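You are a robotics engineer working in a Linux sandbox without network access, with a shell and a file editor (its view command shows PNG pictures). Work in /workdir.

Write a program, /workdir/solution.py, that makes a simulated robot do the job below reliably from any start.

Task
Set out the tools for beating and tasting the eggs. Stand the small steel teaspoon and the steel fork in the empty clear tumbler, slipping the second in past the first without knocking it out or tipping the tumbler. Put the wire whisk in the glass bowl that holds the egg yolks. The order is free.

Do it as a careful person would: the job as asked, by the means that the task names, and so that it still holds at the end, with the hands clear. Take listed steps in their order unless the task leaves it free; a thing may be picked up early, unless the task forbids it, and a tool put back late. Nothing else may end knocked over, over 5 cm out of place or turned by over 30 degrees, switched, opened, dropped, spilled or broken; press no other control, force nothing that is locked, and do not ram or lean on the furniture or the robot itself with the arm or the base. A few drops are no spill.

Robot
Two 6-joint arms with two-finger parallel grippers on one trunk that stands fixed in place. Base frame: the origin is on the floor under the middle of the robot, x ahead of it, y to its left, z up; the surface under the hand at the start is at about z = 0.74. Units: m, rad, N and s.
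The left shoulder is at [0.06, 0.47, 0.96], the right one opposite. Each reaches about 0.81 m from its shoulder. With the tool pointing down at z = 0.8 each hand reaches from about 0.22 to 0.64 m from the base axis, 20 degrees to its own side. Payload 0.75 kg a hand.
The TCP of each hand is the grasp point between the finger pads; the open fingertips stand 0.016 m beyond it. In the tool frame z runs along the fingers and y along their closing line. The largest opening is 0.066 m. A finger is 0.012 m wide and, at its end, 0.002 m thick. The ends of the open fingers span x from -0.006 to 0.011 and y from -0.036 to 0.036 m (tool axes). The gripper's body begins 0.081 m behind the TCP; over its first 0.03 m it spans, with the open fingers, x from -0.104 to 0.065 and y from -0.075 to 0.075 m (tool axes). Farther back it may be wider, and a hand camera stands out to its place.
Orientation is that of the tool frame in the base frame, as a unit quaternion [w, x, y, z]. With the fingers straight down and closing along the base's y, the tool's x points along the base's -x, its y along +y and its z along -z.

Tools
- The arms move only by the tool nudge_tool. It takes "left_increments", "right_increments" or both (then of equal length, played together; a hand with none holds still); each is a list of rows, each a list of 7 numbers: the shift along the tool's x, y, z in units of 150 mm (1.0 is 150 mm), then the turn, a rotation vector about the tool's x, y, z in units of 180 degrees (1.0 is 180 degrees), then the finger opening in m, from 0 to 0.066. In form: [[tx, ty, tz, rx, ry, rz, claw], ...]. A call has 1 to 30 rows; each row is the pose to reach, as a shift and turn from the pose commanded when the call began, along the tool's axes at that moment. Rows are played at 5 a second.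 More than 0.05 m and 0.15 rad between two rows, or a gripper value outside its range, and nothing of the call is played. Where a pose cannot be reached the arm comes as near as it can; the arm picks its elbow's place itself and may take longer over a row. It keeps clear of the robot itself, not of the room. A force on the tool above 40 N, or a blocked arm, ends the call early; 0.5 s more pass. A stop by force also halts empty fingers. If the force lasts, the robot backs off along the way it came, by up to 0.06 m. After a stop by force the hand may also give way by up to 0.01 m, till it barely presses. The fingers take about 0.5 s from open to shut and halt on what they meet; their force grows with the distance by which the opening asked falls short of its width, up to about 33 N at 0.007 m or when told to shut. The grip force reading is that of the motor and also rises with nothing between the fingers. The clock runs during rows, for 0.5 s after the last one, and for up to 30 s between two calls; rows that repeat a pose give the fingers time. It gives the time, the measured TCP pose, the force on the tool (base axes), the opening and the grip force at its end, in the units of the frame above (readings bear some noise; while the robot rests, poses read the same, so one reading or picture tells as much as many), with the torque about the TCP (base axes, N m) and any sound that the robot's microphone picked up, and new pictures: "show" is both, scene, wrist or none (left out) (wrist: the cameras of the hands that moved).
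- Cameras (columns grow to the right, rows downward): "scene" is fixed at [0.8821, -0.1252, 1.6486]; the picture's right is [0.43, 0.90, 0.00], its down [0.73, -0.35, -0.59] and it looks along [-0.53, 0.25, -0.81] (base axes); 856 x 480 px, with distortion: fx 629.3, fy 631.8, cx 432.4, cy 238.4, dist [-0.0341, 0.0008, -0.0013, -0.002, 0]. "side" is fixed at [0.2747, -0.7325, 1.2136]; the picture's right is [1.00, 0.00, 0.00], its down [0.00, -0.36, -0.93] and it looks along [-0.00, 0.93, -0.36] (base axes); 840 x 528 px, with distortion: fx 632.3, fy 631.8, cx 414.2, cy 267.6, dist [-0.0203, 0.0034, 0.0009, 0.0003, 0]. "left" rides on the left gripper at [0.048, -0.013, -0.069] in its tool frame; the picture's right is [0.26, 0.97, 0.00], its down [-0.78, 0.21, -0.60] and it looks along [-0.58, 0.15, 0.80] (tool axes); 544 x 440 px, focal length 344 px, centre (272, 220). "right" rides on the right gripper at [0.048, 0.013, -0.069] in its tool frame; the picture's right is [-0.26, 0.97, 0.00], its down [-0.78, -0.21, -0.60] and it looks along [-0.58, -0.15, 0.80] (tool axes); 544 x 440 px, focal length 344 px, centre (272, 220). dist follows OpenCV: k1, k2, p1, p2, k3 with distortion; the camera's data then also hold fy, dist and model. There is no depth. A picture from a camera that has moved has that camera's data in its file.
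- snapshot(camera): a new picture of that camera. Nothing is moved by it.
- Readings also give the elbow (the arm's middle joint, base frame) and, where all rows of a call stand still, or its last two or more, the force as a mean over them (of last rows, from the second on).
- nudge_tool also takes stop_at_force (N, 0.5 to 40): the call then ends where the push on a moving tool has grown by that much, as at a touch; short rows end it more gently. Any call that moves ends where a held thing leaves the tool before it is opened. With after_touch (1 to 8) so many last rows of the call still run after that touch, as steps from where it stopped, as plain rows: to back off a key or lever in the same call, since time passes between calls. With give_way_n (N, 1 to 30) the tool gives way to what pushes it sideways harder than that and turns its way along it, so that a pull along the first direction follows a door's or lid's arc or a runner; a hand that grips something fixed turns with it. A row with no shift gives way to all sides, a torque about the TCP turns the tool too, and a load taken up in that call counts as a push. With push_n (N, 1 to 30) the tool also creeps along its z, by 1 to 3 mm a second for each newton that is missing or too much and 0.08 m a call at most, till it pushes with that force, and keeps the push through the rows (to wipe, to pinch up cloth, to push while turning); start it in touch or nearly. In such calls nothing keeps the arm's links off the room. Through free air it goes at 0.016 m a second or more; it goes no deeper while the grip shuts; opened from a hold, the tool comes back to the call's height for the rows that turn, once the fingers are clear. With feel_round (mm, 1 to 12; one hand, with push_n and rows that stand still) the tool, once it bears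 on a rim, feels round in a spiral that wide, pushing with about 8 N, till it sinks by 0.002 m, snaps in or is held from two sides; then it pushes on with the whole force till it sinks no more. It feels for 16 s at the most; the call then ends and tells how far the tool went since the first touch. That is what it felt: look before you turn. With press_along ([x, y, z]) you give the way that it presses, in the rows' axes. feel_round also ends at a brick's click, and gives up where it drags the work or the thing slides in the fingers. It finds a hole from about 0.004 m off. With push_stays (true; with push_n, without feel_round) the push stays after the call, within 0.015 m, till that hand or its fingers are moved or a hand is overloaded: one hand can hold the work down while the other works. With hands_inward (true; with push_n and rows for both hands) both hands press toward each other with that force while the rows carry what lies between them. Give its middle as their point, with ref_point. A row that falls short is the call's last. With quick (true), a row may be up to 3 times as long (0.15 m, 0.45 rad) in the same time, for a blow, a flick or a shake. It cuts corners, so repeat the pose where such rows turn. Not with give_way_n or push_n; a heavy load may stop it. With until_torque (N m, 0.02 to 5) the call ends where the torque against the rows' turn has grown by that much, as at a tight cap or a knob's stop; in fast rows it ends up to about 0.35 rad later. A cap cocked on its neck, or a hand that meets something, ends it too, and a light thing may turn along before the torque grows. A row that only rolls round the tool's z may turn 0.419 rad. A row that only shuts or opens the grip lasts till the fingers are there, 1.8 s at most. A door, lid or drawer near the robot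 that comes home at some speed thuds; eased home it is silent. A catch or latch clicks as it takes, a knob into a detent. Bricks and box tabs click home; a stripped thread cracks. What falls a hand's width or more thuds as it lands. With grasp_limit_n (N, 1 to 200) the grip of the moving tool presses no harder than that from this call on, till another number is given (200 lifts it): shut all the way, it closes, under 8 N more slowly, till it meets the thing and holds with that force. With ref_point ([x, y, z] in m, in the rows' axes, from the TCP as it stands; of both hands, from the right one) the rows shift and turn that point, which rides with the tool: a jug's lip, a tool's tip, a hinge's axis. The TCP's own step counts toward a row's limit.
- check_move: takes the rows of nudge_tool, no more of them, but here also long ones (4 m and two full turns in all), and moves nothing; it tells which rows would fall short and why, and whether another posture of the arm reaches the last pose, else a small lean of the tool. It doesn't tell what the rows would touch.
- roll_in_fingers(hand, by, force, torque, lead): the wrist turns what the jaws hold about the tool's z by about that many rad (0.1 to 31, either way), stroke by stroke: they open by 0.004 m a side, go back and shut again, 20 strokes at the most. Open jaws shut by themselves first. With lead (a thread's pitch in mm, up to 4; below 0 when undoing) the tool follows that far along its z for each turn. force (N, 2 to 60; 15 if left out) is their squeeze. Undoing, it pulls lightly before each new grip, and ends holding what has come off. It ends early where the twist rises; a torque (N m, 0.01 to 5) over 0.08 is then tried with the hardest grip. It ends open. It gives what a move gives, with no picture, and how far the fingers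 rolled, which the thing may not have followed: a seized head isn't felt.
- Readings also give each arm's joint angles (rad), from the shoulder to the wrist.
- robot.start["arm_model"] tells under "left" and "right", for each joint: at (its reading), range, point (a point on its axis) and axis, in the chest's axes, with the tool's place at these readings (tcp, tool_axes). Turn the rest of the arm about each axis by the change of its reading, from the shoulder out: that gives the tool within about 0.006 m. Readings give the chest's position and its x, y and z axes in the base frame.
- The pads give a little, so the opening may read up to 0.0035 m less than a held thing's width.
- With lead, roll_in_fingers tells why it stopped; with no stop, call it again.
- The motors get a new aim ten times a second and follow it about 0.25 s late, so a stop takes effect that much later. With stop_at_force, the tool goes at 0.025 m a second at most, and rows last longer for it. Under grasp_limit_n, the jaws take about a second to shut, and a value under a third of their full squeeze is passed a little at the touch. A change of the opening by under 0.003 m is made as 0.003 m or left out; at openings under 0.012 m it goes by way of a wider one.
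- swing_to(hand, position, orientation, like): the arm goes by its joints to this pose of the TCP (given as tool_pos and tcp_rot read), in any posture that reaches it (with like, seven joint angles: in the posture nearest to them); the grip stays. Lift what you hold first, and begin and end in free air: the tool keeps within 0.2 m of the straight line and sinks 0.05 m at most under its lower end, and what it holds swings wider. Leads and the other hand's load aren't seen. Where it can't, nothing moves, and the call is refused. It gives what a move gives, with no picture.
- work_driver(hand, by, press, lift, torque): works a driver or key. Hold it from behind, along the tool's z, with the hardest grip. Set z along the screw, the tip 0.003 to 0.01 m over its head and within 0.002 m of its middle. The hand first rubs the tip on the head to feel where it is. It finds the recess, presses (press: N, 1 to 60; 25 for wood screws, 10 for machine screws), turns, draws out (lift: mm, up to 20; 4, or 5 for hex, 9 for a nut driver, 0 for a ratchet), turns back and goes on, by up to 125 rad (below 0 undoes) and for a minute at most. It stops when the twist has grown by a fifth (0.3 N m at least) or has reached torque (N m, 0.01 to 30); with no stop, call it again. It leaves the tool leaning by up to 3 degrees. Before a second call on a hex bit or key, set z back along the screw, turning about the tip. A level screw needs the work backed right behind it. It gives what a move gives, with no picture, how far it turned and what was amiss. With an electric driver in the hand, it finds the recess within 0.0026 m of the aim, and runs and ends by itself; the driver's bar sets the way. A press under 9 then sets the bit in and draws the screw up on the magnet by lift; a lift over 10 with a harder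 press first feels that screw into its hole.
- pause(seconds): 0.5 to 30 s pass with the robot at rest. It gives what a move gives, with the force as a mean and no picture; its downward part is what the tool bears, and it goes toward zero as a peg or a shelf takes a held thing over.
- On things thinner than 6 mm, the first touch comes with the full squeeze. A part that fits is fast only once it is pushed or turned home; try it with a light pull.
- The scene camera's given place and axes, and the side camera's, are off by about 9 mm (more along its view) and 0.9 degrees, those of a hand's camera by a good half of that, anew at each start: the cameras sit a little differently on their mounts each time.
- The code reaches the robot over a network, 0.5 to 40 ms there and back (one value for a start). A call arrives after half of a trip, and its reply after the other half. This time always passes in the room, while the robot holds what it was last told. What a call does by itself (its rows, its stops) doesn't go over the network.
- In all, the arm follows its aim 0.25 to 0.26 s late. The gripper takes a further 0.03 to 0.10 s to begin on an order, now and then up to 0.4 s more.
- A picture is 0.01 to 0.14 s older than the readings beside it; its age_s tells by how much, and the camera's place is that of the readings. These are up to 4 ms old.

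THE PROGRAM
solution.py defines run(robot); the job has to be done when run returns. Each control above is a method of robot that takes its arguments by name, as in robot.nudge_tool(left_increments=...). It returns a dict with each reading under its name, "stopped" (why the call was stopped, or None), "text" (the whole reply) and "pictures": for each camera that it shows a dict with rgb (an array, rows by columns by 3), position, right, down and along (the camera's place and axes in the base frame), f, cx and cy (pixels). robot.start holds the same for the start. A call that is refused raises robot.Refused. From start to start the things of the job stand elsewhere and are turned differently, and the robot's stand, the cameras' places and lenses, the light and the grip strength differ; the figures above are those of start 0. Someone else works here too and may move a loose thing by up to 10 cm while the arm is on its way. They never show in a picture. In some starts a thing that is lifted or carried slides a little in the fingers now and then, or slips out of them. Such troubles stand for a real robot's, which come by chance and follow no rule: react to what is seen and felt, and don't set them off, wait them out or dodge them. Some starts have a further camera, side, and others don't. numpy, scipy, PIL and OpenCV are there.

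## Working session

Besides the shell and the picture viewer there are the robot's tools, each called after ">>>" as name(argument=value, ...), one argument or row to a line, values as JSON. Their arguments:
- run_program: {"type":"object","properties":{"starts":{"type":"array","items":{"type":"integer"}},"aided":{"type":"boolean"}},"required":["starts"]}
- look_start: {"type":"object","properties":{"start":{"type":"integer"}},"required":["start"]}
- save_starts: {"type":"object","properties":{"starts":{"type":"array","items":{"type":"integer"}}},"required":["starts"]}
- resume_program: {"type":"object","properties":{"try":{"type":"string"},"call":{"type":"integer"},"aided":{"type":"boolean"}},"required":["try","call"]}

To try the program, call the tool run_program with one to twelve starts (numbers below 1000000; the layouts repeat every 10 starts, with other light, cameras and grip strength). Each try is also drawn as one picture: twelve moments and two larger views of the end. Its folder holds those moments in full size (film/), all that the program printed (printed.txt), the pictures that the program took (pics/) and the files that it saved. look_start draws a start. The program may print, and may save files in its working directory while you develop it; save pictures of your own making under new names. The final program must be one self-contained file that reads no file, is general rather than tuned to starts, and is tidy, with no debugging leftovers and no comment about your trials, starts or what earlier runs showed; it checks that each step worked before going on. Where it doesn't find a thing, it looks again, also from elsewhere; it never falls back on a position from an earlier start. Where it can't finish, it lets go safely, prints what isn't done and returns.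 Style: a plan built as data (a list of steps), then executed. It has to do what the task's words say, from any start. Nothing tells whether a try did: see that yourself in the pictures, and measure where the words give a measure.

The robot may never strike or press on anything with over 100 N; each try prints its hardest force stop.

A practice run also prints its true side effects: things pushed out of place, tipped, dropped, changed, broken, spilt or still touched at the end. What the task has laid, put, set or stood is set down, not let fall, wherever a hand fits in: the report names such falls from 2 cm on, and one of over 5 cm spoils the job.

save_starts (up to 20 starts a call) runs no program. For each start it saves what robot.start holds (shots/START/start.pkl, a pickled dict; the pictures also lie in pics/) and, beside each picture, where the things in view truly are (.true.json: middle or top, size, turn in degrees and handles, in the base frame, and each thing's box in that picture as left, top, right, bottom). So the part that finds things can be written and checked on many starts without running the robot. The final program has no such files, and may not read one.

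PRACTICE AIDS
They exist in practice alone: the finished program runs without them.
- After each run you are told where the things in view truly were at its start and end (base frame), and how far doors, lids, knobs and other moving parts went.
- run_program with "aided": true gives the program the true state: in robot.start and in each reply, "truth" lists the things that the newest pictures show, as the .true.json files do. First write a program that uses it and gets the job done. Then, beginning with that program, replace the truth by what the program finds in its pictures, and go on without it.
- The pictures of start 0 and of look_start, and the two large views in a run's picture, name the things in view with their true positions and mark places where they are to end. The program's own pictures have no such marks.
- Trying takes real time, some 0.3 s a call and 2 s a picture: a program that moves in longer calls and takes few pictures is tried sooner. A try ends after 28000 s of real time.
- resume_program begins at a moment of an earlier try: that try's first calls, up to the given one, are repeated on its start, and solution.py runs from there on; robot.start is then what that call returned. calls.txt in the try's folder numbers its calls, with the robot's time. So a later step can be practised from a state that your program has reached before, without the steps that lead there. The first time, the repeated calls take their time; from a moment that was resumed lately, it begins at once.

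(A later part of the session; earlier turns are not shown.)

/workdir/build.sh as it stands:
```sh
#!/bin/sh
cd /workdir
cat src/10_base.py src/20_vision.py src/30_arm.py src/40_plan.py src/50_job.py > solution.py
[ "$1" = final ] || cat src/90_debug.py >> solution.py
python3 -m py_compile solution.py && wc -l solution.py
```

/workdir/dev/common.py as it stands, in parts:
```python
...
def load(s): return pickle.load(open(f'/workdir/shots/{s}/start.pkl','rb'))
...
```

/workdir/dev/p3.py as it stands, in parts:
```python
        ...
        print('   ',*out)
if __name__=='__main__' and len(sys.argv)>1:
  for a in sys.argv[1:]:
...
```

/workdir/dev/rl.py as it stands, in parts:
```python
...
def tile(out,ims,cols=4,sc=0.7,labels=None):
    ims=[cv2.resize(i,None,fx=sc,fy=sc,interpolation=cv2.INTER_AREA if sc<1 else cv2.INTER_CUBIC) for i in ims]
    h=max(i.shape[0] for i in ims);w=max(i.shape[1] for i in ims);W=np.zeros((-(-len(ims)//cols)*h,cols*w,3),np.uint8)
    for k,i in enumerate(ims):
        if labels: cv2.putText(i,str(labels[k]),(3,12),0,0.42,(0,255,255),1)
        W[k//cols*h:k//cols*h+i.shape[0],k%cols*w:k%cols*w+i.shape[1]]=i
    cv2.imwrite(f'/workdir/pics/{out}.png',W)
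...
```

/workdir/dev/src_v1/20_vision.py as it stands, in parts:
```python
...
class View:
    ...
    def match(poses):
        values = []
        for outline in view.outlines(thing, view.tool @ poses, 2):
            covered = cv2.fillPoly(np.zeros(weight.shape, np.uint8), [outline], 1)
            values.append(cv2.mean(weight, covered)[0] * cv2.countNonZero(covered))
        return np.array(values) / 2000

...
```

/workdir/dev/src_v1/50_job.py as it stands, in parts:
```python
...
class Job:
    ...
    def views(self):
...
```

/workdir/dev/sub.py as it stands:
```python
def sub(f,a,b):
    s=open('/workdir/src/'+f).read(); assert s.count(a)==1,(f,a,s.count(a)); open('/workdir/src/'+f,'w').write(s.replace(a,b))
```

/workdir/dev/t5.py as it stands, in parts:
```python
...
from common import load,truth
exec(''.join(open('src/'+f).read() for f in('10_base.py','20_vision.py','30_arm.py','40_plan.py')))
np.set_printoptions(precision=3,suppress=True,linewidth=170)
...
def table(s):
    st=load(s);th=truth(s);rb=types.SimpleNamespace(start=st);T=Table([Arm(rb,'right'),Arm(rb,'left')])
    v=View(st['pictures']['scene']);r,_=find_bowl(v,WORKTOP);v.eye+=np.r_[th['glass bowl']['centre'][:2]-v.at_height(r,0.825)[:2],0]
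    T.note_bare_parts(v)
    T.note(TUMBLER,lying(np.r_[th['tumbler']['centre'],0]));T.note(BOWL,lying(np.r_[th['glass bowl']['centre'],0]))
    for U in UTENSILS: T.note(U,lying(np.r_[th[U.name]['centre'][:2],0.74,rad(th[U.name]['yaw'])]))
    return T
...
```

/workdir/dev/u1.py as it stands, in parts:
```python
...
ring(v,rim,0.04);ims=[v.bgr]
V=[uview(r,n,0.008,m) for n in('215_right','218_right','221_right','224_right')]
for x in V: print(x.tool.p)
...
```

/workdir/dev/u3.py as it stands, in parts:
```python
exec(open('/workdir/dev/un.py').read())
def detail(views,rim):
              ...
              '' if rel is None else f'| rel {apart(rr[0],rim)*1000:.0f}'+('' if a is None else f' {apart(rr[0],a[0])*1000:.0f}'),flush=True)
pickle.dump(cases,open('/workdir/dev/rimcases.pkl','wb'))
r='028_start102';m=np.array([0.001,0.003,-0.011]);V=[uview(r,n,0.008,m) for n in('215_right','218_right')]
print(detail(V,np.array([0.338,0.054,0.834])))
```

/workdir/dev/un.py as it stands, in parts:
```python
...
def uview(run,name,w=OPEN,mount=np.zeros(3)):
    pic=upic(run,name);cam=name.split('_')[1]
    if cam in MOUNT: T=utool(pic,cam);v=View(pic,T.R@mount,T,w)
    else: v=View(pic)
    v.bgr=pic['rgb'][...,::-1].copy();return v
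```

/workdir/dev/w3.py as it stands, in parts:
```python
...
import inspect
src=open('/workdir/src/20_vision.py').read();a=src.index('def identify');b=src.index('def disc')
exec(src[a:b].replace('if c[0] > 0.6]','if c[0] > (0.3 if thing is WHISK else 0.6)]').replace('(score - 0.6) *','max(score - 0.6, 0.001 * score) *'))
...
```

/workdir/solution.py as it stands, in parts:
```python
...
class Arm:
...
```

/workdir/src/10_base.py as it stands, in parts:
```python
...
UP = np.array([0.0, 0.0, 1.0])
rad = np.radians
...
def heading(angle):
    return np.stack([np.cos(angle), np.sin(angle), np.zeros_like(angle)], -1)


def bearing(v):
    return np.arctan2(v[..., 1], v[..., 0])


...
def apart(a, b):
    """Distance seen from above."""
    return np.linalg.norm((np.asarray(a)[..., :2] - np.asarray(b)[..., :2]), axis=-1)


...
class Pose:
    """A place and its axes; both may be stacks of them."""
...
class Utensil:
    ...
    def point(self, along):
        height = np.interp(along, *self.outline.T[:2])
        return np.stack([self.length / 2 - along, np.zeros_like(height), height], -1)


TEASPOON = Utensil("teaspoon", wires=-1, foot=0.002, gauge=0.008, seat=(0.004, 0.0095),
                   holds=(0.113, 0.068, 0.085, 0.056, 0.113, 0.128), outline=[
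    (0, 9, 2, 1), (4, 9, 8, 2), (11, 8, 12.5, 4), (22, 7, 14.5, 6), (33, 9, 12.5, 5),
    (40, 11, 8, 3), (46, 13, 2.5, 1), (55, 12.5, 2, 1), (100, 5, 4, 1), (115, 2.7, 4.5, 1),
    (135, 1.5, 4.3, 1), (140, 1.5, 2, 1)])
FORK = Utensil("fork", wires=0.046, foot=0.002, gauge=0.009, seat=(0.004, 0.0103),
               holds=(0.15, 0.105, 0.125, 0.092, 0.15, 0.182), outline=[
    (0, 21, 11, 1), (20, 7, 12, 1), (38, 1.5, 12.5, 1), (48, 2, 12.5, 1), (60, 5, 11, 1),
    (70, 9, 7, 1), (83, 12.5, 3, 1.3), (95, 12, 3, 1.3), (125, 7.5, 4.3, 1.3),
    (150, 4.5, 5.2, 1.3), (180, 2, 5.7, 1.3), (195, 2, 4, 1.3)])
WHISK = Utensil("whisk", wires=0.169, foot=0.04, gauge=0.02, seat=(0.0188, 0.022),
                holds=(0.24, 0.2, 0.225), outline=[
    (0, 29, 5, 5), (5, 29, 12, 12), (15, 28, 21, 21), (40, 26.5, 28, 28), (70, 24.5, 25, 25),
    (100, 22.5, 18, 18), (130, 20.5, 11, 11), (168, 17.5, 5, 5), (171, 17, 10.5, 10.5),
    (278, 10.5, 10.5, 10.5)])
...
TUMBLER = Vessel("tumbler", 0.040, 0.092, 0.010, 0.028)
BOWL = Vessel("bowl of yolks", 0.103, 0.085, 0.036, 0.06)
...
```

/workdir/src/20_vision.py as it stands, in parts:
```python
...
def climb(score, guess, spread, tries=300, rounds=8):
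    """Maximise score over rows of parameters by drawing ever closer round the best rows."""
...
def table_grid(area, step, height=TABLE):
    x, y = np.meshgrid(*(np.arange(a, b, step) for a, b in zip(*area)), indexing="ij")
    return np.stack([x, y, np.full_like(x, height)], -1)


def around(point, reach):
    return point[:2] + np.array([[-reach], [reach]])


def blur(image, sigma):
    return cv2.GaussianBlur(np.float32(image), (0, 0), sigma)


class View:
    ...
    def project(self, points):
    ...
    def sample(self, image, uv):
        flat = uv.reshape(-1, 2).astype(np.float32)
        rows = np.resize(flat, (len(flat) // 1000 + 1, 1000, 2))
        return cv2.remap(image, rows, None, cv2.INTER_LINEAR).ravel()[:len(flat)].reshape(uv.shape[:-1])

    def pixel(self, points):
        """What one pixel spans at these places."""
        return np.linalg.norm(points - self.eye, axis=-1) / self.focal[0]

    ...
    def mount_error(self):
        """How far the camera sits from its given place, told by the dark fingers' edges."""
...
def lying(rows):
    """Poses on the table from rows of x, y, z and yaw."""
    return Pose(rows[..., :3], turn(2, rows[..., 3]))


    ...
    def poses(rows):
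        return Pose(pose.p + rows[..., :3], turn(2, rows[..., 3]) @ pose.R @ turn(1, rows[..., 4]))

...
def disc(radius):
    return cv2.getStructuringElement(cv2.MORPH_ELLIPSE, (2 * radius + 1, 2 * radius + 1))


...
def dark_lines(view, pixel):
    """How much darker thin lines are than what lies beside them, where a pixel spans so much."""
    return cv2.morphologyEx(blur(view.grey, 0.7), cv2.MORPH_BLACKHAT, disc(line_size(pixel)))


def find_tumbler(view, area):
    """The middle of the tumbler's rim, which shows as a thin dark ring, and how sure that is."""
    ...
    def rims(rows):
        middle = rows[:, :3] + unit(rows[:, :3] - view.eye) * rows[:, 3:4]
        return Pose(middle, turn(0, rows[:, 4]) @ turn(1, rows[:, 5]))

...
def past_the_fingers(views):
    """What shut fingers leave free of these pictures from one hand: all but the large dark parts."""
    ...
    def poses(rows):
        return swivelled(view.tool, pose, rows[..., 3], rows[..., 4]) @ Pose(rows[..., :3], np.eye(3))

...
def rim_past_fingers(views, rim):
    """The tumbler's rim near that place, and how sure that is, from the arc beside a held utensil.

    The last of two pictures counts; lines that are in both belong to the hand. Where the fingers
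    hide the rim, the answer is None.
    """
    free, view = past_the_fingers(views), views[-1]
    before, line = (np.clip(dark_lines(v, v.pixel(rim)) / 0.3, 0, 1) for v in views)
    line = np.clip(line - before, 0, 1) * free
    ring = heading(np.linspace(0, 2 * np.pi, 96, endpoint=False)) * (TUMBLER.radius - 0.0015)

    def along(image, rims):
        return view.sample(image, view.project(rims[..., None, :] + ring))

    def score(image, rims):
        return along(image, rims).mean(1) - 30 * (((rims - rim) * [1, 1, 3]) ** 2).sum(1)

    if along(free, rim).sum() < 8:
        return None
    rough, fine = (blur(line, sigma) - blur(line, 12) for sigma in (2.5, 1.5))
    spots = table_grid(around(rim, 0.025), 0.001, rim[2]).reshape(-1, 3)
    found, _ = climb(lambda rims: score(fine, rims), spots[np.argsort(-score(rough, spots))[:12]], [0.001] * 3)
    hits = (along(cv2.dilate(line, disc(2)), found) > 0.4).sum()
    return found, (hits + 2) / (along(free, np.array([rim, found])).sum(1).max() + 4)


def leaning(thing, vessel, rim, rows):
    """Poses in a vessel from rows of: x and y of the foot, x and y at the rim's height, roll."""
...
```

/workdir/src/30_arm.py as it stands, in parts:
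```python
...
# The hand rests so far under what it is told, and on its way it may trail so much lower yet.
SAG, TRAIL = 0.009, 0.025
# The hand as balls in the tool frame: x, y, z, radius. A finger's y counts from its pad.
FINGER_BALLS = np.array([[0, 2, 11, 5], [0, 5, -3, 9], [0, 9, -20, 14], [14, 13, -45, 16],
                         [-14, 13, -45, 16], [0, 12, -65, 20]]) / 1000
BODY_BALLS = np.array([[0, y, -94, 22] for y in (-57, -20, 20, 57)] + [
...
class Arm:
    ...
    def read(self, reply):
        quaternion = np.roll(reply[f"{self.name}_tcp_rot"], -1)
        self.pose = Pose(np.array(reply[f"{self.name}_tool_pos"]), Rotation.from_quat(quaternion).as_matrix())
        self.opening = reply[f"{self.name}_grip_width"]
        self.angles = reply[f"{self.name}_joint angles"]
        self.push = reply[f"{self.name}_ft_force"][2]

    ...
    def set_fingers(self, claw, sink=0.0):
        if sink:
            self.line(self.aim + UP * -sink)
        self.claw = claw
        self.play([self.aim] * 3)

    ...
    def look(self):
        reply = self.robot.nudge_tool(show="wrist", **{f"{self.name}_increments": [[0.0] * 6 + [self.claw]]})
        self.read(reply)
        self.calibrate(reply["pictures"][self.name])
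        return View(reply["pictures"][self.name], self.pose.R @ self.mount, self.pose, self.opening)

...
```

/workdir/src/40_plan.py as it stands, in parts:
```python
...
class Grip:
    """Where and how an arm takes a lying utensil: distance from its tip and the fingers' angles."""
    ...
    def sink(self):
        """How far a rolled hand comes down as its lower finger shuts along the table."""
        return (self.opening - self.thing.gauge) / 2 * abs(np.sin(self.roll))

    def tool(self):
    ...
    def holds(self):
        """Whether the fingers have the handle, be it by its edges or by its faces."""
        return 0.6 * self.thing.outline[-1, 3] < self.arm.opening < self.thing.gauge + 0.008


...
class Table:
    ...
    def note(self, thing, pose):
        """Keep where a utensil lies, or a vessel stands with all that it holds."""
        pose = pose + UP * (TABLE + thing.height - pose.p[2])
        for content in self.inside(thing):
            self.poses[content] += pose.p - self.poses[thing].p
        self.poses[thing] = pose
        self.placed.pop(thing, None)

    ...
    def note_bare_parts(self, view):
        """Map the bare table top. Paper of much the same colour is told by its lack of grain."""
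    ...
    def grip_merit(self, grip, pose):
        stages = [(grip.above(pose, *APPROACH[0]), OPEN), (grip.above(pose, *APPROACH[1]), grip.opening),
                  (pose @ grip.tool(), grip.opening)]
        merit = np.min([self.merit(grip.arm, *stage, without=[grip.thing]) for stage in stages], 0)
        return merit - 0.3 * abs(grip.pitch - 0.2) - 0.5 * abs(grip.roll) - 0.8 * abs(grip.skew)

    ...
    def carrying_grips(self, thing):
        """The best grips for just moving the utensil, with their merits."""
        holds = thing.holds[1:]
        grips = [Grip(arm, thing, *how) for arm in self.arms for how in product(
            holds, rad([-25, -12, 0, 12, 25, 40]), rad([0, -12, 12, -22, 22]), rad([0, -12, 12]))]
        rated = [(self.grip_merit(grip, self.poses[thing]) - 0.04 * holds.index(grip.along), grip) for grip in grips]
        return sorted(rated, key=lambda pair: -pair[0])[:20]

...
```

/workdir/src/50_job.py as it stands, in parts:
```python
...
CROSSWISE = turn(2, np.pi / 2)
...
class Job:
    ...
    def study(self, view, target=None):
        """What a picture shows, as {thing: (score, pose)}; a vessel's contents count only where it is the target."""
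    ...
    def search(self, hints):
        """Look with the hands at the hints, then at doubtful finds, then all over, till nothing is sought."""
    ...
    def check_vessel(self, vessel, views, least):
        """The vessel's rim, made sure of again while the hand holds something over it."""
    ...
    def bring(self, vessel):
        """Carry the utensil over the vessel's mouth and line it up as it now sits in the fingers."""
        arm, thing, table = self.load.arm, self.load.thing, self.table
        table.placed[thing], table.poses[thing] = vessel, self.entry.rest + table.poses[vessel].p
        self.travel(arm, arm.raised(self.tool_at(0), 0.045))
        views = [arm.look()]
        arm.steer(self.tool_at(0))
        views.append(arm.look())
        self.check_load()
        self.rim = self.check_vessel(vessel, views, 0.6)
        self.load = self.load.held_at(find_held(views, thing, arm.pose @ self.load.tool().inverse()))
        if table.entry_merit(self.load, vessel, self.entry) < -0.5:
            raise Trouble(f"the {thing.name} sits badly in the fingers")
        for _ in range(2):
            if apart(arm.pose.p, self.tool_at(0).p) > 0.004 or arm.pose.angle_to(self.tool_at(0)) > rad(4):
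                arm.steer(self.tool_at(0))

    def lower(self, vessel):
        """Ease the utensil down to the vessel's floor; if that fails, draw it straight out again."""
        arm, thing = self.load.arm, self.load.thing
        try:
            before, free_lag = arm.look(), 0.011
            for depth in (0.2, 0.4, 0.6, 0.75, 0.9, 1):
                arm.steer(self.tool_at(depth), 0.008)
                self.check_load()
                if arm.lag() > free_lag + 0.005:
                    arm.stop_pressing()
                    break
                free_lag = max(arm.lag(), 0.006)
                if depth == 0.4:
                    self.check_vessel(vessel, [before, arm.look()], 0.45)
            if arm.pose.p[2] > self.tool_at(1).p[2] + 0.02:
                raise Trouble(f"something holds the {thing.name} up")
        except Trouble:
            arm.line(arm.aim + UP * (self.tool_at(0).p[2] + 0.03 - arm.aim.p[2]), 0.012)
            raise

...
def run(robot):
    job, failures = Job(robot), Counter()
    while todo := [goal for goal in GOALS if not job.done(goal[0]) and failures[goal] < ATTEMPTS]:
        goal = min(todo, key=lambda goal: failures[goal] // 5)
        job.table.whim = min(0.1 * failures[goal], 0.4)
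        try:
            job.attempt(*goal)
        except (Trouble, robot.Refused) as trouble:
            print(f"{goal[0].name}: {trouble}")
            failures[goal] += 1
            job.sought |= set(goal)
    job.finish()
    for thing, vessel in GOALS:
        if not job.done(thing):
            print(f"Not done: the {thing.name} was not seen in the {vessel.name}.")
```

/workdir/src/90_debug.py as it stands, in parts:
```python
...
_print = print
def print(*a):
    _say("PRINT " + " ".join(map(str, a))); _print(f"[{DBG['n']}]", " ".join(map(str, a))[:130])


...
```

```bash
cd /workdir && python3 - <<'E'
import glob,re,numpy as np
n=0
for f in sorted(glob.glob('/workdir/runs/0*/trace.txt')):
    n+=1
    for name in('tumbler','glass bowl'):
        P=[np.array(eval(m)) for m in re.findall(r'TRUE '+name+r' (\[.*?\])',open(f).read())]
        if P and max(np.linalg.norm(p-P[0]) for p in P)>0.015: print(f,name,[tuple(p) for p in P][:4])
print(n)
E
cat > dev/u4.py <<'E'
exec(open('/workdir/dev/un.py').read())
def rpf(views, rim, scale=0.9):
    free, view = past_the_fingers(views), views[-1]
    before, line = (np.clip(dark_lines(v, v.pixel(rim)) / scale, 0, 1) for v in views)
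    line = np.clip(line - before, 0, 1) * free
    ring = heading(np.linspace(0, 2 * np.pi, 96, endpoint=False)) * (TUMBLER.radius - 0.0015)
    def along(image, rims):
        return view.sample(image, view.project(rims[..., None, :] + ring))
    def score(image, rims):
        return along(image, rims).mean(1) - 30 * (((rims - rim) * [1, 1, 3]) ** 2).sum(1)
    rough, fine = (blur(line, sigma) - blur(line, 12) for sigma in (2.5, 1.5))
    spots = table_grid(around(rim, 0.025), 0.001, rim[2]).reshape(-1, 3)
    found, _ = climb(lambda rims: score(fine, rims), spots[np.argsort(-score(rough, spots))[:12]], [0.001] * 3)
    hits = (along(cv2.dilate(line, disc(2)), found) > 0.5).sum()
    n=along(free, np.array([rim, found])).sum(1)
    return found,hits,n
def rep(V,rim):
    o=rim_past_fingers(V,rim);f,h,n=rpf(V,rim)
    return f,(f"old {'--' if o is None else f'{o[1]:.2f}/{apart(o[0],rim)*1000:.0f}'} new h={h} n={n[0]:.0f},{n[1]:.0f} sc={(h+2)/(n.max()+4):.2f} sh={apart(f,rim)*1000:.0f}")
if __name__=='__main__':
    for c in pickle.load(open('/workdir/dev/rimcases.pkl','rb')):
        f,t=rep([view(c['A']),view(c['B'])],c['rim'])
        t2=rep([view(s) for s in c['low']],c['low'][0]['rim'])[1] if c['low'] else ''
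        print(c['run'][2:].replace('_start','_'),c['B']['n'],t,' || ',t2)
    r='028_start102';m=np.array([0.001,0.003,-0.011])
    print(rep([uview(r,n,0.008,m) for n in('215_right','218_right')],np.array([0.338,0.054,0.834]))[1])
    print(rep([uview(r,n,0.008,m) for n in('221_right','224_right')],np.array([0.331,0.039,0.834]))[1])
E
python3 dev/u4.py
```

```text
/workdir/runs/013_start2/trace.txt tumbler [(np.float64(0.342), np.float64(0.064), np.float64(0.786)), (np.float64(0.336), np.float64(0.05), np.float64(0.794)), (np.float64(0.35), np.float64(0.061), np.float64(0.786))]
/workdir/runs/013_start5/trace.txt tumbler [(np.float64(0.319), np.float64(0.069), np.float64(0.786)), (np.float64(0.323), np.float64(0.085), np.float64(0.786))]
/workdir/runs/024_start35/trace.txt glass bowl [(np.float64(0.583), np.float64(0.271), np.float64(0.783)), (np.float64(0.586), np.float64(0.277), np.float64(0.784)), (np.float64(0.601), np.float64(0.28), np.float64(0.783)), (np.float64(0.617), np.float64(0.284), np.float64(0.783))]
69
4_28 98 old 0.78/8 new h=27 n=33,26 sc=0.78 sh=9  ||  old 0.88/7 new h=28 n=19,26 sc=1.00 sh=6
4_28 208 old 0.98/12 new h=38 n=28,38 sc=0.95 sh=12  ||  old 0.69/9 new h=25 n=34,26 sc=0.71 sh=8
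4_29 84 old -- new h=0 n=0,0 sc=0.50 sh=0  ||  old -- new h=0 n=0,0 sc=0.50 sh=0
4_29 173 old -- new h=0 n=5,21 sc=0.08 sh=12  ||  old 0.79/3 new h=17 n=20,16 sc=0.79 sh=3
4_33 225 old 0.95/3 new h=38 n=38,37 sc=0.95 sh=3  ||  old 0.90/2 new h=23 n=24,24 sc=0.89 sh=2
4_33 268 old 0.90/3 new h=35 n=38,36 sc=0.88 sh=2  ||  old 0.86/1 new h=40 n=42,44 sc=0.88 sh=1
4_35 37 old 0.77/5 new h=14 n=17,12 sc=0.77 sh=5  ||  old 1.01/4 new h=22 n=9,19 sc=1.03 sh=4
4_35 93 old -- new h=0 n=0,0 sc=0.50 sh=0  ||  old -- new h=7 n=0,8 sc=0.75 sh=5
4_36 94 old 0.85/3 new h=41 n=46,38 sc=0.85 sh=4  ||  
4_36 141 old 0.74/4 new h=24 n=32,34 sc=0.68 sh=4  ||  old 0.86/1 new h=30 n=33,33 sc=0.86 sh=1
4_38 128 old 0.74/8 new h=31 n=44,35 sc=0.68 sh=9  ||  old 0.97/5 new h=24 n=26,26 sc=0.87 sh=5
4_38 176 old 0.94/7 new h=49 n=44,50 sc=0.94 sh=7  ||  old 0.83/1 new h=39 n=44,44 sc=0.85 sh=1
5_40 121 old 0.89/3 new h=39 n=44,42 sc=0.85 sh=3  ||  old 0.86/1 new h=20 n=25,23 sc=0.76 sh=2
5_40 170 old 0.77/5 new h=29 n=38,40 sc=0.70 sh=5  ||  old 0.92/2 new h=45 n=49,48 sc=0.89 sh=2
5_41 56 old 0.82/3 new h=19 n=20,22 sc=0.82 sh=2  ||  old 0.80/0 new h=14 n=19,18 sc=0.71 sh=0
5_41 104 old 0.95/1 new h=55 n=56,56 sc=0.95 sh=1  ||  old 1.00/3 new h=42 n=41,42 sc=0.96 sh=3
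5_42 101 old 1.00/2 new h=36 n=34,36 sc=0.94 sh=2  ||  old 0.95/2 new h=19 n=21,21 sc=0.85 sh=2
5_42 202 old 0.91/2 new h=44 n=50,48 sc=0.85 sh=2  ||  old 0.87/1 new h=46 n=50,49 sc=0.89 sh=1
5_43 39 old 1.00/3 new h=20 n=17,19 sc=0.95 sh=3  ||  old -- new h=8 n=7,7 sc=0.90 sh=3
5_43 117 old 0.81/2 new h=25 n=33,33 sc=0.74 sh=2  ||  old 0.86/1 new h=32 n=36,36 sc=0.85 sh=0
5_44 106 old 0.80/2 new h=25 n=32,27 sc=0.75 sh=2  ||  old 0.87/3 new h=8 n=9,10 sc=0.69 sh=1
5_44 153 old 0.90/1 new h=25 n=26,26 sc=0.90 sh=1  ||  old 0.89/1 new h=38 n=41,41 sc=0.89 sh=1
5_45 52 old 1.05/4 new h=20 n=19,16 sc=0.96 sh=4  ||  old 1.14/3 new h=14 n=9,10 sc=1.17 sh=3
5_45 105 old 0.94/6 new h=23 n=18,23 sc=0.94 sh=6  ||  old 0.93/2 new h=23 n=23,22 sc=0.93 sh=3
5_46 84 old 0.98/2 new h=40 n=37,39 sc=0.98 sh=2  ||  old 0.91/2 new h=19 n=19,19 sc=0.91 sh=1
5_46 129 old 0.92/3 new h=40 n=41,43 sc=0.90 sh=3  ||  old 0.88/1 new h=36 n=39,39 sc=0.88 sh=1
5_47 146 old -- new h=4 n=3,4 sc=0.76 sh=2  ||  old -- new h=4 n=3,4 sc=0.75 sh=3
5_47 192 old 0.88/18 new h=36 n=29,39 sc=0.89 sh=18  ||  old 0.75/8 new h=23 n=32,27 sc=0.69 sh=8
5_48 89 old 0.89/13 new h=33 n=26,32 sc=0.96 sh=13  ||  old 0.91/5 new h=30 n=29,30 sc=0.94 sh=5
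5_48 136 old 1.00/11 new h=32 n=20,30 sc=1.00 sh=11  ||  old 0.76/8 new h=23 n=29,22 sc=0.76 sh=8
5_49 58 old 0.93/3 new h=36 n=37,35 sc=0.93 sh=3  ||  old 1.02/1 new h=27 n=24,25 sc=1.02 sh=1
5_49 145 old 0.75/2 new h=24 n=32,31 sc=0.72 sh=2  ||  old 0.91/3 new h=30 n=31,32 sc=0.88 sh=3
6_40 42 old 0.84/2 new h=39 n=45,43 sc=0.84 sh=2  ||  old 0.89/1 new h=22 n=24,23 sc=0.85 sh=2
6_40 89 old 0.70/4 new h=21 n=33,33 sc=0.62 sh=4  ||  old 0.92/2 new h=18 n=20,19 sc=0.83 sh=2
6_45 44 old -- new h=16 n=0,13 sc=1.06 sh=4  ||  old -- new h=11 n=7,7 sc=1.15 sh=1
6_45 100 old 0.96/7 new h=22 n=16,21 sc=0.96 sh=7  ||  old 0.86/4 new h=21 n=23,20 sc=0.86 sh=4
6_47 175 old 0.94/3 new h=18 n=20,19 sc=0.85 sh=3  ||  old 0.95/2 new h=13 n=12,13 sc=0.89 sh=1
6_47 259 old 0.88/18 new h=33 n=29,37 sc=0.85 sh=18  ||  old 0.78/5 new h=29 n=36,32 sc=0.78 sh=5
6_50 41 old 0.76/3 new h=16 n=21,17 sc=0.72 sh=3  ||  old 1.03/2 new h=26 n=22,21 sc=1.07 sh=2
6_50 85 old 0.83/4 new h=17 n=20,16 sc=0.79 sh=4  ||  old 0.97/2 new h=27 n=24,26 sc=0.97 sh=3
6_51 61 old 0.94/2 new h=33 n=30,32 sc=0.96 sh=2  ||  old 0.85/1 new h=17 n=16,18 sc=0.87 sh=2
6_51 106 old 0.74/3 new h=25 n=39,32 sc=0.62 sh=2  ||  old 0.96/1 new h=19 n=18,20 sc=0.88 sh=0
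6_52 175 old 0.88/4 new h=21 n=21,19 sc=0.92 sh=4  ||  old 1.01/1 new h=13 n=11,10 sc=1.01 sh=1
6_52 222 old 0.88/1 new h=23 n=24,24 sc=0.88 sh=1  ||  old 0.95/0 new h=36 n=35,35 sc=0.97 sh=0
6_54 98 old 0.96/2 new h=29 n=34,33 sc=0.82 sh=2  ||  old 1.00/2 new h=25 n=23,22 sc=1.00 sh=2
6_54 183 old 0.71/3 new h=20 n=31,31 sc=0.63 sh=3  ||  old 0.86/2 new h=28 n=24,31 sc=0.86 sh=2
6_56 109 old 0.99/2 new h=27 n=25,25 sc=0.99 sh=2  ||  old 0.91/2 new h=18 n=19,19 sc=0.87 sh=2
6_56 156 old 0.96/2 new h=42 n=47,48 sc=0.84 sh=2  ||  old 1.00/1 new h=44 n=46,46 sc=0.92 sh=1
6_57 101 old 0.98/1 new h=21 n=19,20 sc=0.98 sh=1  ||  old 1.03/1 new h=19 n=16,16 sc=1.03 sh=1
6_57 147 old 0.82/17 new h=31 n=31,41 sc=0.74 sh=18  ||  old 0.57/4 new h=19 n=36,32 sc=0.53 sh=5
6_59 47 old 0.95/0 new h=32 n=33,34 sc=0.89 sh=1  ||  old 0.99/1 new h=14 n=14,15 sc=0.86 sh=0
6_59 137 old 0.90/7 new h=38 n=42,46 sc=0.80 sh=6  ||  old 0.85/4 new h=39 n=44,41 sc=0.85 sh=4
7_53 83 old 1.05/3 new h=30 n=21,24 sc=1.14 sh=2  ||  old 0.86/3 new h=10 n=10,10 sc=0.86 sh=3
7_53 132 old 0.88/6 new h=35 n=34,38 sc=0.88 sh=6  ||  old 0.81/1 new h=27 n=31,31 sc=0.83 sh=2
7_55 38 old 1.07/1 new h=24 n=20,20 sc=1.07 sh=1  ||  old 1.06/3 new h=16 n=13,13 sc=1.06 sh=3
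7_55 92 old 0.82/6 new h=28 n=29,32 sc=0.83 sh=6  ||  old 0.85/3 new h=26 n=30,29 sc=0.82 sh=3
7_58 89 old 0.66/11 new h=20 n=31,21 sc=0.63 sh=11  ||  old 0.99/5 new h=19 n=12,17 sc=0.99 sh=5
7_58 138 old 0.90/9 new h=44 n=41,47 sc=0.90 sh=9  ||  old 0.82/4 new h=36 n=41,39 sc=0.84 sh=4
7_60 43 old 0.89/3 new h=34 n=36,34 sc=0.89 sh=3  ||  old 0.91/2 new h=17 n=19,18 sc=0.83 sh=2
7_60 91 old 0.90/4 new h=20 n=26,26 sc=0.73 sh=3  ||  old 0.92/1 new h=17 n=19,17 sc=0.83 sh=2
7_61 154 old 0.89/2 new h=40 n=43,44 sc=0.88 sh=2  ||  old 0.93/1 new h=27 n=26,26 sc=0.97 sh=1
7_61 199 old 0.93/2 new h=53 n=54,55 sc=0.93 sh=2  ||  old 0.97/2 new h=45 n=42,44 sc=0.98 sh=2
7_62 280 old 0.82/2 new h=40 n=47,47 sc=0.82 sh=2  ||  old 0.96/1 new h=49 n=49,49 sc=0.96 sh=1
7_62 414 old 0.92/2 new h=37 n=38,37 sc=0.92 sh=2  ||  old 0.90/1 new h=25 n=26,25 sc=0.90 sh=1
7_63 39 old 0.98/4 new h=35 n=29,34 sc=0.98 sh=4  ||  old 0.76/0 new h=7 n=9,9 sc=0.68 sh=0
7_63 86 old 0.82/2 new h=28 n=35,35 sc=0.77 sh=2  ||  old 0.86/1 new h=15 n=16,17 sc=0.81 sh=1
7_64 87 old 0.75/6 new h=25 n=33,23 sc=0.72 sh=6  ||  old 0.94/2 new h=19 n=17,17 sc=1.01 sh=2
7_64 170 old 0.84/4 new h=19 n=28,28 sc=0.66 sh=1  ||  old 0.91/1 new h=30 n=31,31 sc=0.91 sh=2
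7_65 37 old 0.90/2 new h=14 n=12,12 sc=0.97 sh=3  ||  old 1.04/4 new h=26 n=11,23 sc=1.05 sh=3
7_65 91 old 0.88/6 new h=27 n=25,29 sc=0.88 sh=6  ||  old 0.84/3 new h=23 n=27,25 sc=0.81 sh=3
7_67 40 old 0.99/2 new h=20 n=19,18 sc=0.94 sh=2  ||  old 0.92/1 new h=14 n=13,13 sc=0.94 sh=1
7_67 87 old 0.69/16 new h=19 n=30,20 sc=0.63 sh=16  ||  old 0.80/3 new h=22 n=35,33 sc=0.62 sh=3
7_68 177 old 0.91/17 new h=31 n=24,33 sc=0.90 sh=17  ||  old 0.81/4 new h=31 n=37,31 sc=0.81 sh=5
7_68 474 old 0.35/14 new h=10 n=30,8 sc=0.35 sh=14  ||  
7_68 565 old -- new h=0 n=0,0 sc=0.50 sh=0  ||  old -- new h=0 n=0,0 sc=0.50 sh=0
7_69 45 old 0.98/3 new h=38 n=37,38 sc=0.95 sh=3  ||  old 0.91/2 new h=15 n=14,14 sc=0.94 sh=2
7_69 135 old 0.90/7 new h=42 n=41,46 sc=0.88 sh=6  ||  old 0.89/4 new h=38 n=43,41 sc=0.85 sh=4
old 0.66/16 new h=8 n=13,7 sc=0.60 sh=2
old 0.67/8 new h=1 n=17,17 sc=0.14 sh=6
```

```bash
cd /workdir && python3 - <<'E'
import glob,re,pickle,numpy as np
for f in sorted(glob.glob('/workdir/runs/02[4-7]*/trace.txt')):
    L=open(f).read().splitlines();C=pickle.load(open(f.replace('trace.txt','data.pkl'),'rb'))['calls']
    for i,l in enumerate(L):
        m=re.search(r'grasp\(G\((\w+) (\w+) s=(\S+) a=(\S+) r=(\S+) k=(\S+)\)',l)
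        if m and m[5] not in('0','-0') and m[2]!='whisk':
            for l2 in L[i+1:i+60]:
                if 'PRINT' in l2: break
                if 'set_fingers' in l2 and '(0.000' in l2:
                    n=int(re.match(r'\[(\d+)',l2)[1]);h=m[1]
                    print(f.split('/')[-2],m[2],m[3],'r',m[5],'z',[round((C[k][h+'_tool_pos'][2]-0.74)*1000,1) for k in range(n-7,n+1)],'F',[round(C[k][h+'_ft_force'][2]) for k in range(n-7,n+1)],re.search(r'lag=(\[.*?\])',l2)[1],'w',C[n][h+'_grip_width']);break
E
```

```text
024_start28 teaspoon 0.056 r -22 z [24.9, 22.2, 22.2, 22.2, 22.2, 22.2, 22.2, 19.2] F [5, 8, 10, 13, 11, 9, 14, 6] [-0. -3.  6.] w 0.0043
024_start29 fork 0.105 r 12 z [22.7, 20.4, 20.3, 20.3, 20.3, 20.3, 20.3, 19.5] F [5, 6, 8, 13, 6, 5, 8, 8] [-2. -1.  6.] w 0.0064
024_start33 teaspoon 0.056 r -12 z [26.9, 23.5, 22.5, 22.5, 22.5, 22.4, 22.5, 21.5] F [5, 6, 8, 11, 6, 6, 8, 7] [-1.  1.  6.] w 0.005
024_start36 teaspoon 0.056 r -22 z [26.4, 24.2, 24.3, 24.3, 24.1, 24.2, 24.2, 21.4] F [5, 9, 12, 16, 8, 7, 13, 7] [-0. -2.  6.] w 0.005
024_start38 teaspoon 0.068 r -12 z [24.7, 23.1, 23.1, 23.1, 23.1, 23.1, 23.1, 22.2] F [5, 7, 11, 16, 6, 6, 8, 6] [-3. -2.  6.] w 0.0047
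024_start38 teaspoon 0.068 r -12 z [23.6, 21.3, 20.0, 20.0, 20.0, 20.0, 20.0, 18.8] F [5, 5, 8, 10, 6, 6, 10, 6] [-2. -1.  5.] w 0.0047
025_start40 teaspoon 0.056 r -12 z [25.2, 22.7, 20.8, 20.7, 20.7, 20.7, 20.7, 19.4] F [6, 6, 6, 12, 8, 8, 11, 7] [-2. -3.  5.] w 0.0047
025_start42 fork 0.105 r 12 z [25.1, 21.9, 20.5, 20.3, 20.4, 20.5, 20.5, 20.2] F [6, 7, 10, 16, 3, 3, 8, 7] [-2. -1.  6.] w 0.0067
025_start44 teaspoon 0.068 r 12 z [24.6, 22.7, 22.7, 22.7, 22.6, 22.7, 22.6, 21.2] F [6, 7, 10, 15, 8, 8, 12, 6] [-2.  3.  5.] w 0.0046
025_start48 teaspoon 0.068 r -12 z [28.0, 26.0, 26.0, 26.0, 26.0, 26.0, 26.0, 25.2] F [6, 7, 9, 12, 7, 8, 9, 6] [-1. -3.  6.] w 0.0045
025_start49 fork 0.105 r 12 z [22.6, 20.5, 20.4, 20.4, 20.4, 20.4, 20.4, 19.2] F [6, 7, 9, 13, 6, 5, 8, 7] [-3. -1.  5.] w 0.0064
026_start47 teaspoon 0.068 r -12 z [24.8, 21.5, 21.7, 21.6, 21.5, 21.5, 21.6, 20.5] F [7, 7, 10, 13, 6, 5, 9, 6] [-3. -3.  5.] w 0.0051
026_start54 teaspoon 0.068 r 12 z [24.9, 22.9, 22.9, 23.1, 23.1, 23.1, 23.1, 22.0] F [6, 7, 10, 13, 8, 7, 10, 8] [-2.  2.  5.] w 0.0051
026_start56 teaspoon 0.068 r -12 z [27.5, 24.6, 24.6, 24.6, 24.6, 24.6, 24.6, 22.0] F [5, 6, 8, 11, 8, 8, 10, 6] [-4. -3.  4.] w 0.0042
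026_start56 teaspoon 0.085 r -12 z [22.6, 21.5, 21.4, 21.4, 21.4, 21.4, 21.4, 20.1] F [5, 8, 10, 14, 6, 6, 8, 4] [-2. -3.  5.] w 0.0059
026_start59 fork 0.105 r 12 z [22.6, 20.2, 20.2, 20.1, 20.1, 20.1, 20.1, 20.2] F [5, 7, 11, 14, 6, 6, 8, 7] [-1. -0.  7.] w 0.0062
027_start58 teaspoon 0.068 r -12 z [25.4, 23.8, 23.8, 23.8, 23.8, 23.8, 23.8, 23.1] F [5, 7, 12, 13, 7, 6, 8, 7] [-0. -2.  6.] w 0.0046
027_start61 teaspoon 0.068 r -22 z [23.8, 23.8, 23.7, 23.5, 23.5, 23.5, 23.5, 21.4] F [4, 9, 9, 13, 10, 9, 15, 8] [-2. -4.  7.] w 0.0019
027_start62 teaspoon 0.068 r -12 z [26.8, 25.6, 23.6, 23.4, 23.3, 23.4, 23.4, 23.6] F [5, 6, 7, 13, 3, 3, 6, 4] [-1. -2.  7.] w 0.0048
027_start62 teaspoon 0.085 r -22 z [26.1, 25.1, 25.2, 25.3, 25.3, 25.3, 25.3, 20.3] F [6, 8, 10, 11, 8, 9, 13, 8] [-3. -3.  4.] w 0.0017
027_start64 teaspoon 0.068 r 12 z [24.0, 22.1, 22.2, 22.2, 22.1, 22.1, 22.1, 20.6] F [5, 8, 10, 15, 9, 9, 10, 7] [-3.  4.  5.] w 0.0051
027_start68 fork 0.182 r 22 z [28.4, 27.4, 26.1, 26.1, 26.1, 26.1, 26.1, 22.6] F [6, 6, 10, 16, 5, 5, 15, 7] [-3. -5.  5.] w 0.0
027_start68 teaspoon 0.056 r -22 z [24.4, 21.2, 20.9, 21.0, 21.0, 20.8, 20.8, 18.6] F [6, 6, 7, 12, 9, 7, 14, 8] [-1. -2.  6.] w 0.0026
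027_start69 fork 0.105 r 12 z [25.6, 21.3, 20.9, 20.9, 20.8, 20.8, 20.8, 19.3] F [6, 6, 9, 14, 8, 7, 9, 6] [-3. -1.  5.] w 0.0065
```

```bash
cd /workdir && cat > dev/u5.py <<'E'
exec(open('/workdir/dev/un.py').read())
exec(open('/workdir/src/50_job.py').read())
st=pickle.load(open('/workdir/shots/2/start.pkl','rb'))
rb=types.SimpleNamespace(start=st,Refused=KeyError)
job=Job(rb);t=job.table
v=uview('028_start102','235_scene');t.note_bare_parts(v)
seen=job.study(v);print({k.name:(round(s,2),p.p,np.degrees(bearing(p.R[:,0])).round()) for k,(s,p) in seen.items()})
t.note(TUMBLER,Pose(np.array([.342,.064,.83]),CROSSWISE));t.note(BOWL,Pose(np.array([.583,.271,.83]),CROSSWISE))
t.note(WHISK,lying(np.array([.29,-.331,.74,rad(-86)])))
t.placed[TEASPOON]=TUMBLER;t.poses[TEASPOON]=leaning(TEASPOON,TUMBLER,t.poses[TUMBLER].p,np.array([-.012,-.018,.022,.026,0]))
for f in ([.308,.018,-40],[.303,.034,-62]):
    t.note(FORK,lying(np.array([f[0],f[1],.74,rad(f[2])])))
    G=[Grip(a,FORK,*h) for a in job.arms for h in product(FORK.holds[1:],rad([-25,-12,0,12,25,40]),rad([0,-6,6,-12,12,-22,22]),rad([0,-12,12,-24,24]))]
    M=np.array([t.grip_merit(g,t.poses[FORK]) for g in G])
    print(f)
    for s in FORK.holds[1:]:
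        row=[]
        for r in (0,6,12,22):
            k=max((k for k,g in enumerate(G) if g.along==s and abs(abs(np.degrees(g.roll))-r)<1),key=lambda k:M[k]);g=G[k]
            row.append(f"r{r}: {M[k]:.2f} {g.arm.name[0]} a{np.degrees(g.pitch):.0f} k{np.degrees(g.skew):.0f}")
        print('  ',s,' | '.join(row))
E
python3 dev/u5.py
```

```text
{'tumbler': (np.float64(0.81), array([0.361, 0.056, 0.836]), np.float64(90.0)), 'bowl of yolks': (np.float32(0.74), array([0.607, 0.243, 0.836]), np.float64(90.0)), 'fork': (np.float64(0.9), array([0.308, 0.029, 0.737]), np.float64(-44.0)), 'whisk': (np.float64(0.56), array([ 0.297, -0.235,  0.74 ]), np.float64(-81.0))}
[0.308, 0.018, -40]
   0.105 r0: -0.90 r a40 k12 | r6: -0.92 r a40 k0 | r12: -0.94 r a25 k12 | r22: -0.72 r a12 k0
   0.125 r0: -0.77 l a25 k12 | r6: -0.62 r a25 k0 | r12: -0.73 l a40 k0 | r22: -0.36 r a12 k0
   0.092 r0: -0.96 r a40 k24 | r6: -1.02 r a-25 k-24 | r12: -0.89 r a-25 k-24 | r22: -0.72 r a-25 k0
   0.15 r0: -0.13 l a12 k12 | r6: -0.18 l a12 k0 | r12: -0.23 l a12 k24 | r22: -0.14 l a25 k0
   0.182 r0: -0.52 r a-12 k0 | r6: -0.14 l a0 k0 | r12: -0.08 l a0 k0 | r22: 0.22 l a12 k0
[0.303, 0.034, -62]
   0.105 r0: -1.13 l a40 k24 | r6: -1.16 l a25 k0 | r12: -1.18 l a25 k0 | r22: -1.09 r a12 k0
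   0.125 r0: -0.74 l a40 k0 | r6: -0.74 l a40 k0 | r12: -0.85 l a25 k12 | r22: -0.81 r a12 k0
   0.092 r0: -1.19 r a-25 k0 | r6: -1.20 l a40 k0 | r12: -1.11 r a-25 k-24 | r22: -0.99 r a-25 k0
   0.15 r0: -0.20 l a25 k0 | r6: -0.19 l a25 k0 | r12: 0.02 l a40 k0 | r22: 0.02 l a40 k12
   0.182 r0: 0.04 l a0 k0 | r6: 0.29 l a12 k0 | r12: 0.67 l a12 k0 | r22: 0.74 l a25 k0
```

```bash
cd /workdir && cat > dev/e1.py <<'E'
exec(open('/workdir/dev/sub.py').read())
sub('20_vision.py','''    The last of two pictures counts; lines that are in both belong to the hand. Where the fingers
    hide the rim, the answer is None.
''','''    The last of two pictures counts; lines that are in both belong to the hand, and faint ones are
    the table's grain. Where the fingers hide the rim, the answer is None.
''')
sub('20_vision.py','np.clip(dark_lines(v, v.pixel(rim)) / 0.3, 0, 1) for v in views','np.clip(dark_lines(v, v.pixel(rim)) / 0.9, 0, 1) for v in views')
sub('20_vision.py','''    if along(free, rim).sum() < 8:
        return None
    rough,''','''    rough,''')
sub('20_vision.py','''    hits = (along(cv2.dilate(line, disc(2)), found) > 0.4).sum()
    return found, (hits + 2) / (along(free, np.array([rim, found])).sum(1).max() + 4)
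''','''    hits = (along(cv2.dilate(line, disc(2)), found) > 0.5).sum()
    shown = along(free, np.array([rim, found])).sum(1)
    return (found, (hits + 2) / (shown.max() + 4)) if max(hits, shown[0]) >= 8 else None
''')
sub('50_job.py','self.check_vessel(vessel, views, 0.6)','self.check_vessel(vessel, views, 0.5)')
sub('50_job.py','[before, arm.look()], 0.45)','[before, arm.look()], 0.35)')
sub('40_plan.py','''        """How far a rolled hand comes down as its lower finger shuts along the table."""
        return (self.opening - self.thing.gauge) / 2 * abs(np.sin(self.roll))
''','''        """How far a rolled hand has to come down so that its lower finger shuts along the table."""
        return (self.opening - self.thing.gauge) / 2 * abs(np.sin(self.roll))

    def bites(self):
        """Whether the handle stands high enough for the upper finger of a rolled hand to meet it."""
        return 1.5 * self.thing.gauge * abs(np.sin(self.roll)) < self.thing.point(self.along)[2]
''')
sub('40_plan.py','''            holds, rad([-25, -12, 0, 12, 25, 40]), rad([0, -12, 12, -22, 22]), rad([0, -12, 12]))]
        rated = [(self.grip_merit(grip, self.poses[thing]) - 0.04 * holds.index(grip.along), grip) for grip in grips]
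''','''            holds, rad([-25, -12, 0, 12, 25, 40]), rad([0, -6, 6, -12, 12, -22, 22]), rad([0, -12, 12]))]
        rated = [(self.grip_merit(grip, self.poses[thing]) - 0.04 * holds.index(grip.along), grip)
                 for grip in grips if grip.bites()]
''')
sub('30_arm.py','''SAG, TRAIL = 0.009, 0.025
''','''SAG, TRAIL = 0.009, 0.025
# The joints' friction swallows so much of a small move.
SLACK = 0.003
''')
sub('30_arm.py','self.line(self.aim + UP * -sink)','self.line(self.aim + UP * -(sink + SLACK))')
sub('50_job.py','''        goal = min(todo, key=lambda goal: failures[goal] // 5)
''','''        # After many failures another goal gets its turn; the whisk goes last unless nothing else helps.
        goal = min(todo, key=lambda goal: failures[goal] // 5 + (goal[0] is WHISK))
''')
sub('50_job.py','''            failures[goal] += 1
''','''            failures[goal] += 3 if job.missing & set(goal) else 1
''')
E
python3 dev/e1.py && cat > dev/u6.py <<'E'
exec(open('/workdir/dev/un.py').read())
r='028_start102';m=np.zeros(3)
best=0
for n in '000 022 028 033 068 071'.split():
    mm,c=uview(r,n+'_right').mount_error();print(n,mm,c)
    if c>best: best,m=c,mm
v=uview(r,'068_right',mount=m);rim,sc=find_tumbler(v,around(np.array([.342,.064]),0.08));print(rim,sc);ring(v,rim,.04)
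V=[uview(r,n,0.008,m) for n in('098_right','100_right')];a=rim_past_fingers(V,rim);print(a)
for x in V: ring(x,rim,.04);ring(x,a[0],.04,(0,255,0))
ims=[v.bgr]+[x.bgr for x in V]
c=[c for c in pickle.load(open('/workdir/dev/rimcases.pkl','rb')) if c['run']=='027_start68' and c['B']['n']==474][0]
V=[view(c['A']),view(c['B'])];a=rim_past_fingers(V,c['rim']);print(a,c['rim'])
for x in V: ring(x,c['rim'],.04);ring(x,a[0],.04,(0,255,0))
tile('m1',ims+[x.bgr for x in V],3,1.0)
E
rm -f pics/m1.png; python3 dev/u6.py
```

```text
000 [-0.004  0.004 -0.001] 0.7926874
022 [-0.004  0.004 -0.001] 0.8128462
028 [-0.004  0.004 -0.001] 0.81369615
033 [-0.    -0.01  -0.007] 0.4258299
068 [-0.003  0.004 -0.001] 0.86553884
071 [-0.004  0.004  0.   ] 0.7121442
[0.336 0.073 0.839] 1.0
(array([0.335, 0.08 , 0.839]), np.float64(0.07950310559006211))
(array([0.42 , 0.039, 0.816]), np.float64(0.3545706371191136)) [0.425 0.026 0.815]
```

View /workdir/pics/m1.png

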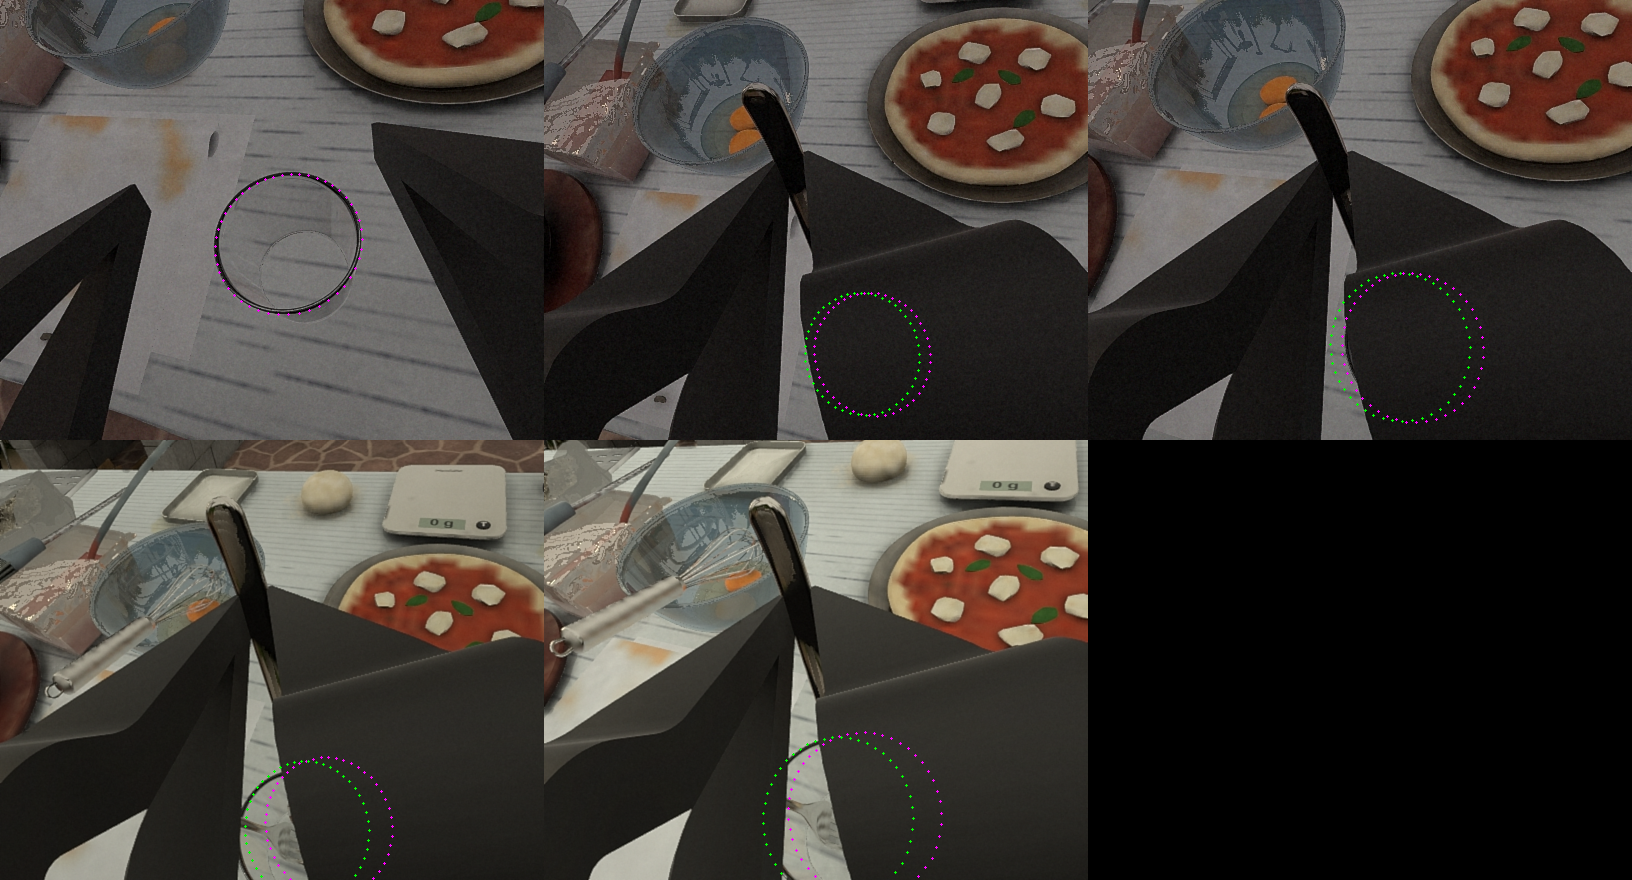

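```bash
cd /workdir && cat > dev/e2.py <<'E'
exec(open('/workdir/dev/sub.py').read())
sub('20_vision.py','if max(hits, shown[0]) >= 8 else None','if hits >= 8 or shown[0] >= 16 else None')
E
python3 dev/e2.py && python3 dev/u6.py 2>&1 | tail -4 | cut -c1-150; ./build.sh && cat >> solution.py <<'E'

# resume test: the teaspoon already stands in the tumbler
GOALS = [(TEASPOON, TUMBLER), (FORK, TUMBLER)]
ATTEMPTS = 8
_init2 = Job.__init__
def _preset(self, robot):
    _init2(self, robot)
    t = self.table
    t.note(TUMBLER, Pose(np.array([.342, .064, .83]), CROSSWISE))
    t.placed[TEASPOON] = TUMBLER
    t.poses[TEASPOON] = leaning(TEASPOON, TUMBLER, t.poses[TUMBLER].p, np.array([-.012, -.018, .022, .026, 0]))
    self.sought.discard(TEASPOON)
Job.__init__ = _preset
_calib = Arm.calibrate
_arm_init = Arm.__init__
def _ai(self, robot, name):
    if "arm_model" not in robot.start or name not in robot.start.get("pictures", {}): _print("KEYS", list(robot.start), list(robot.start.get("pictures", {})))
    _arm_init(self, robot, name)
Arm.__init__ = _ai
E
sed -n 240,246p runs/028_start102/calls.txt
```

```text
  File "/workdir/dev/u6.py", line 9, in <module>
    for x in V: ring(x,rim,.04);ring(x,a[0],.04,(0,255,0))
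                                       ~^^^
TypeError: 'NoneType' object is not subscriptable
1619 solution.py
240 404.4 s nudge_tool
241 405.7 s nudge_tool
242 407.4 s nudge_tool
243 413.5 s nudge_tool
244 413.5 s snapshot
245 422.4 s nudge_tool
246 423.5 s nudge_tool
```

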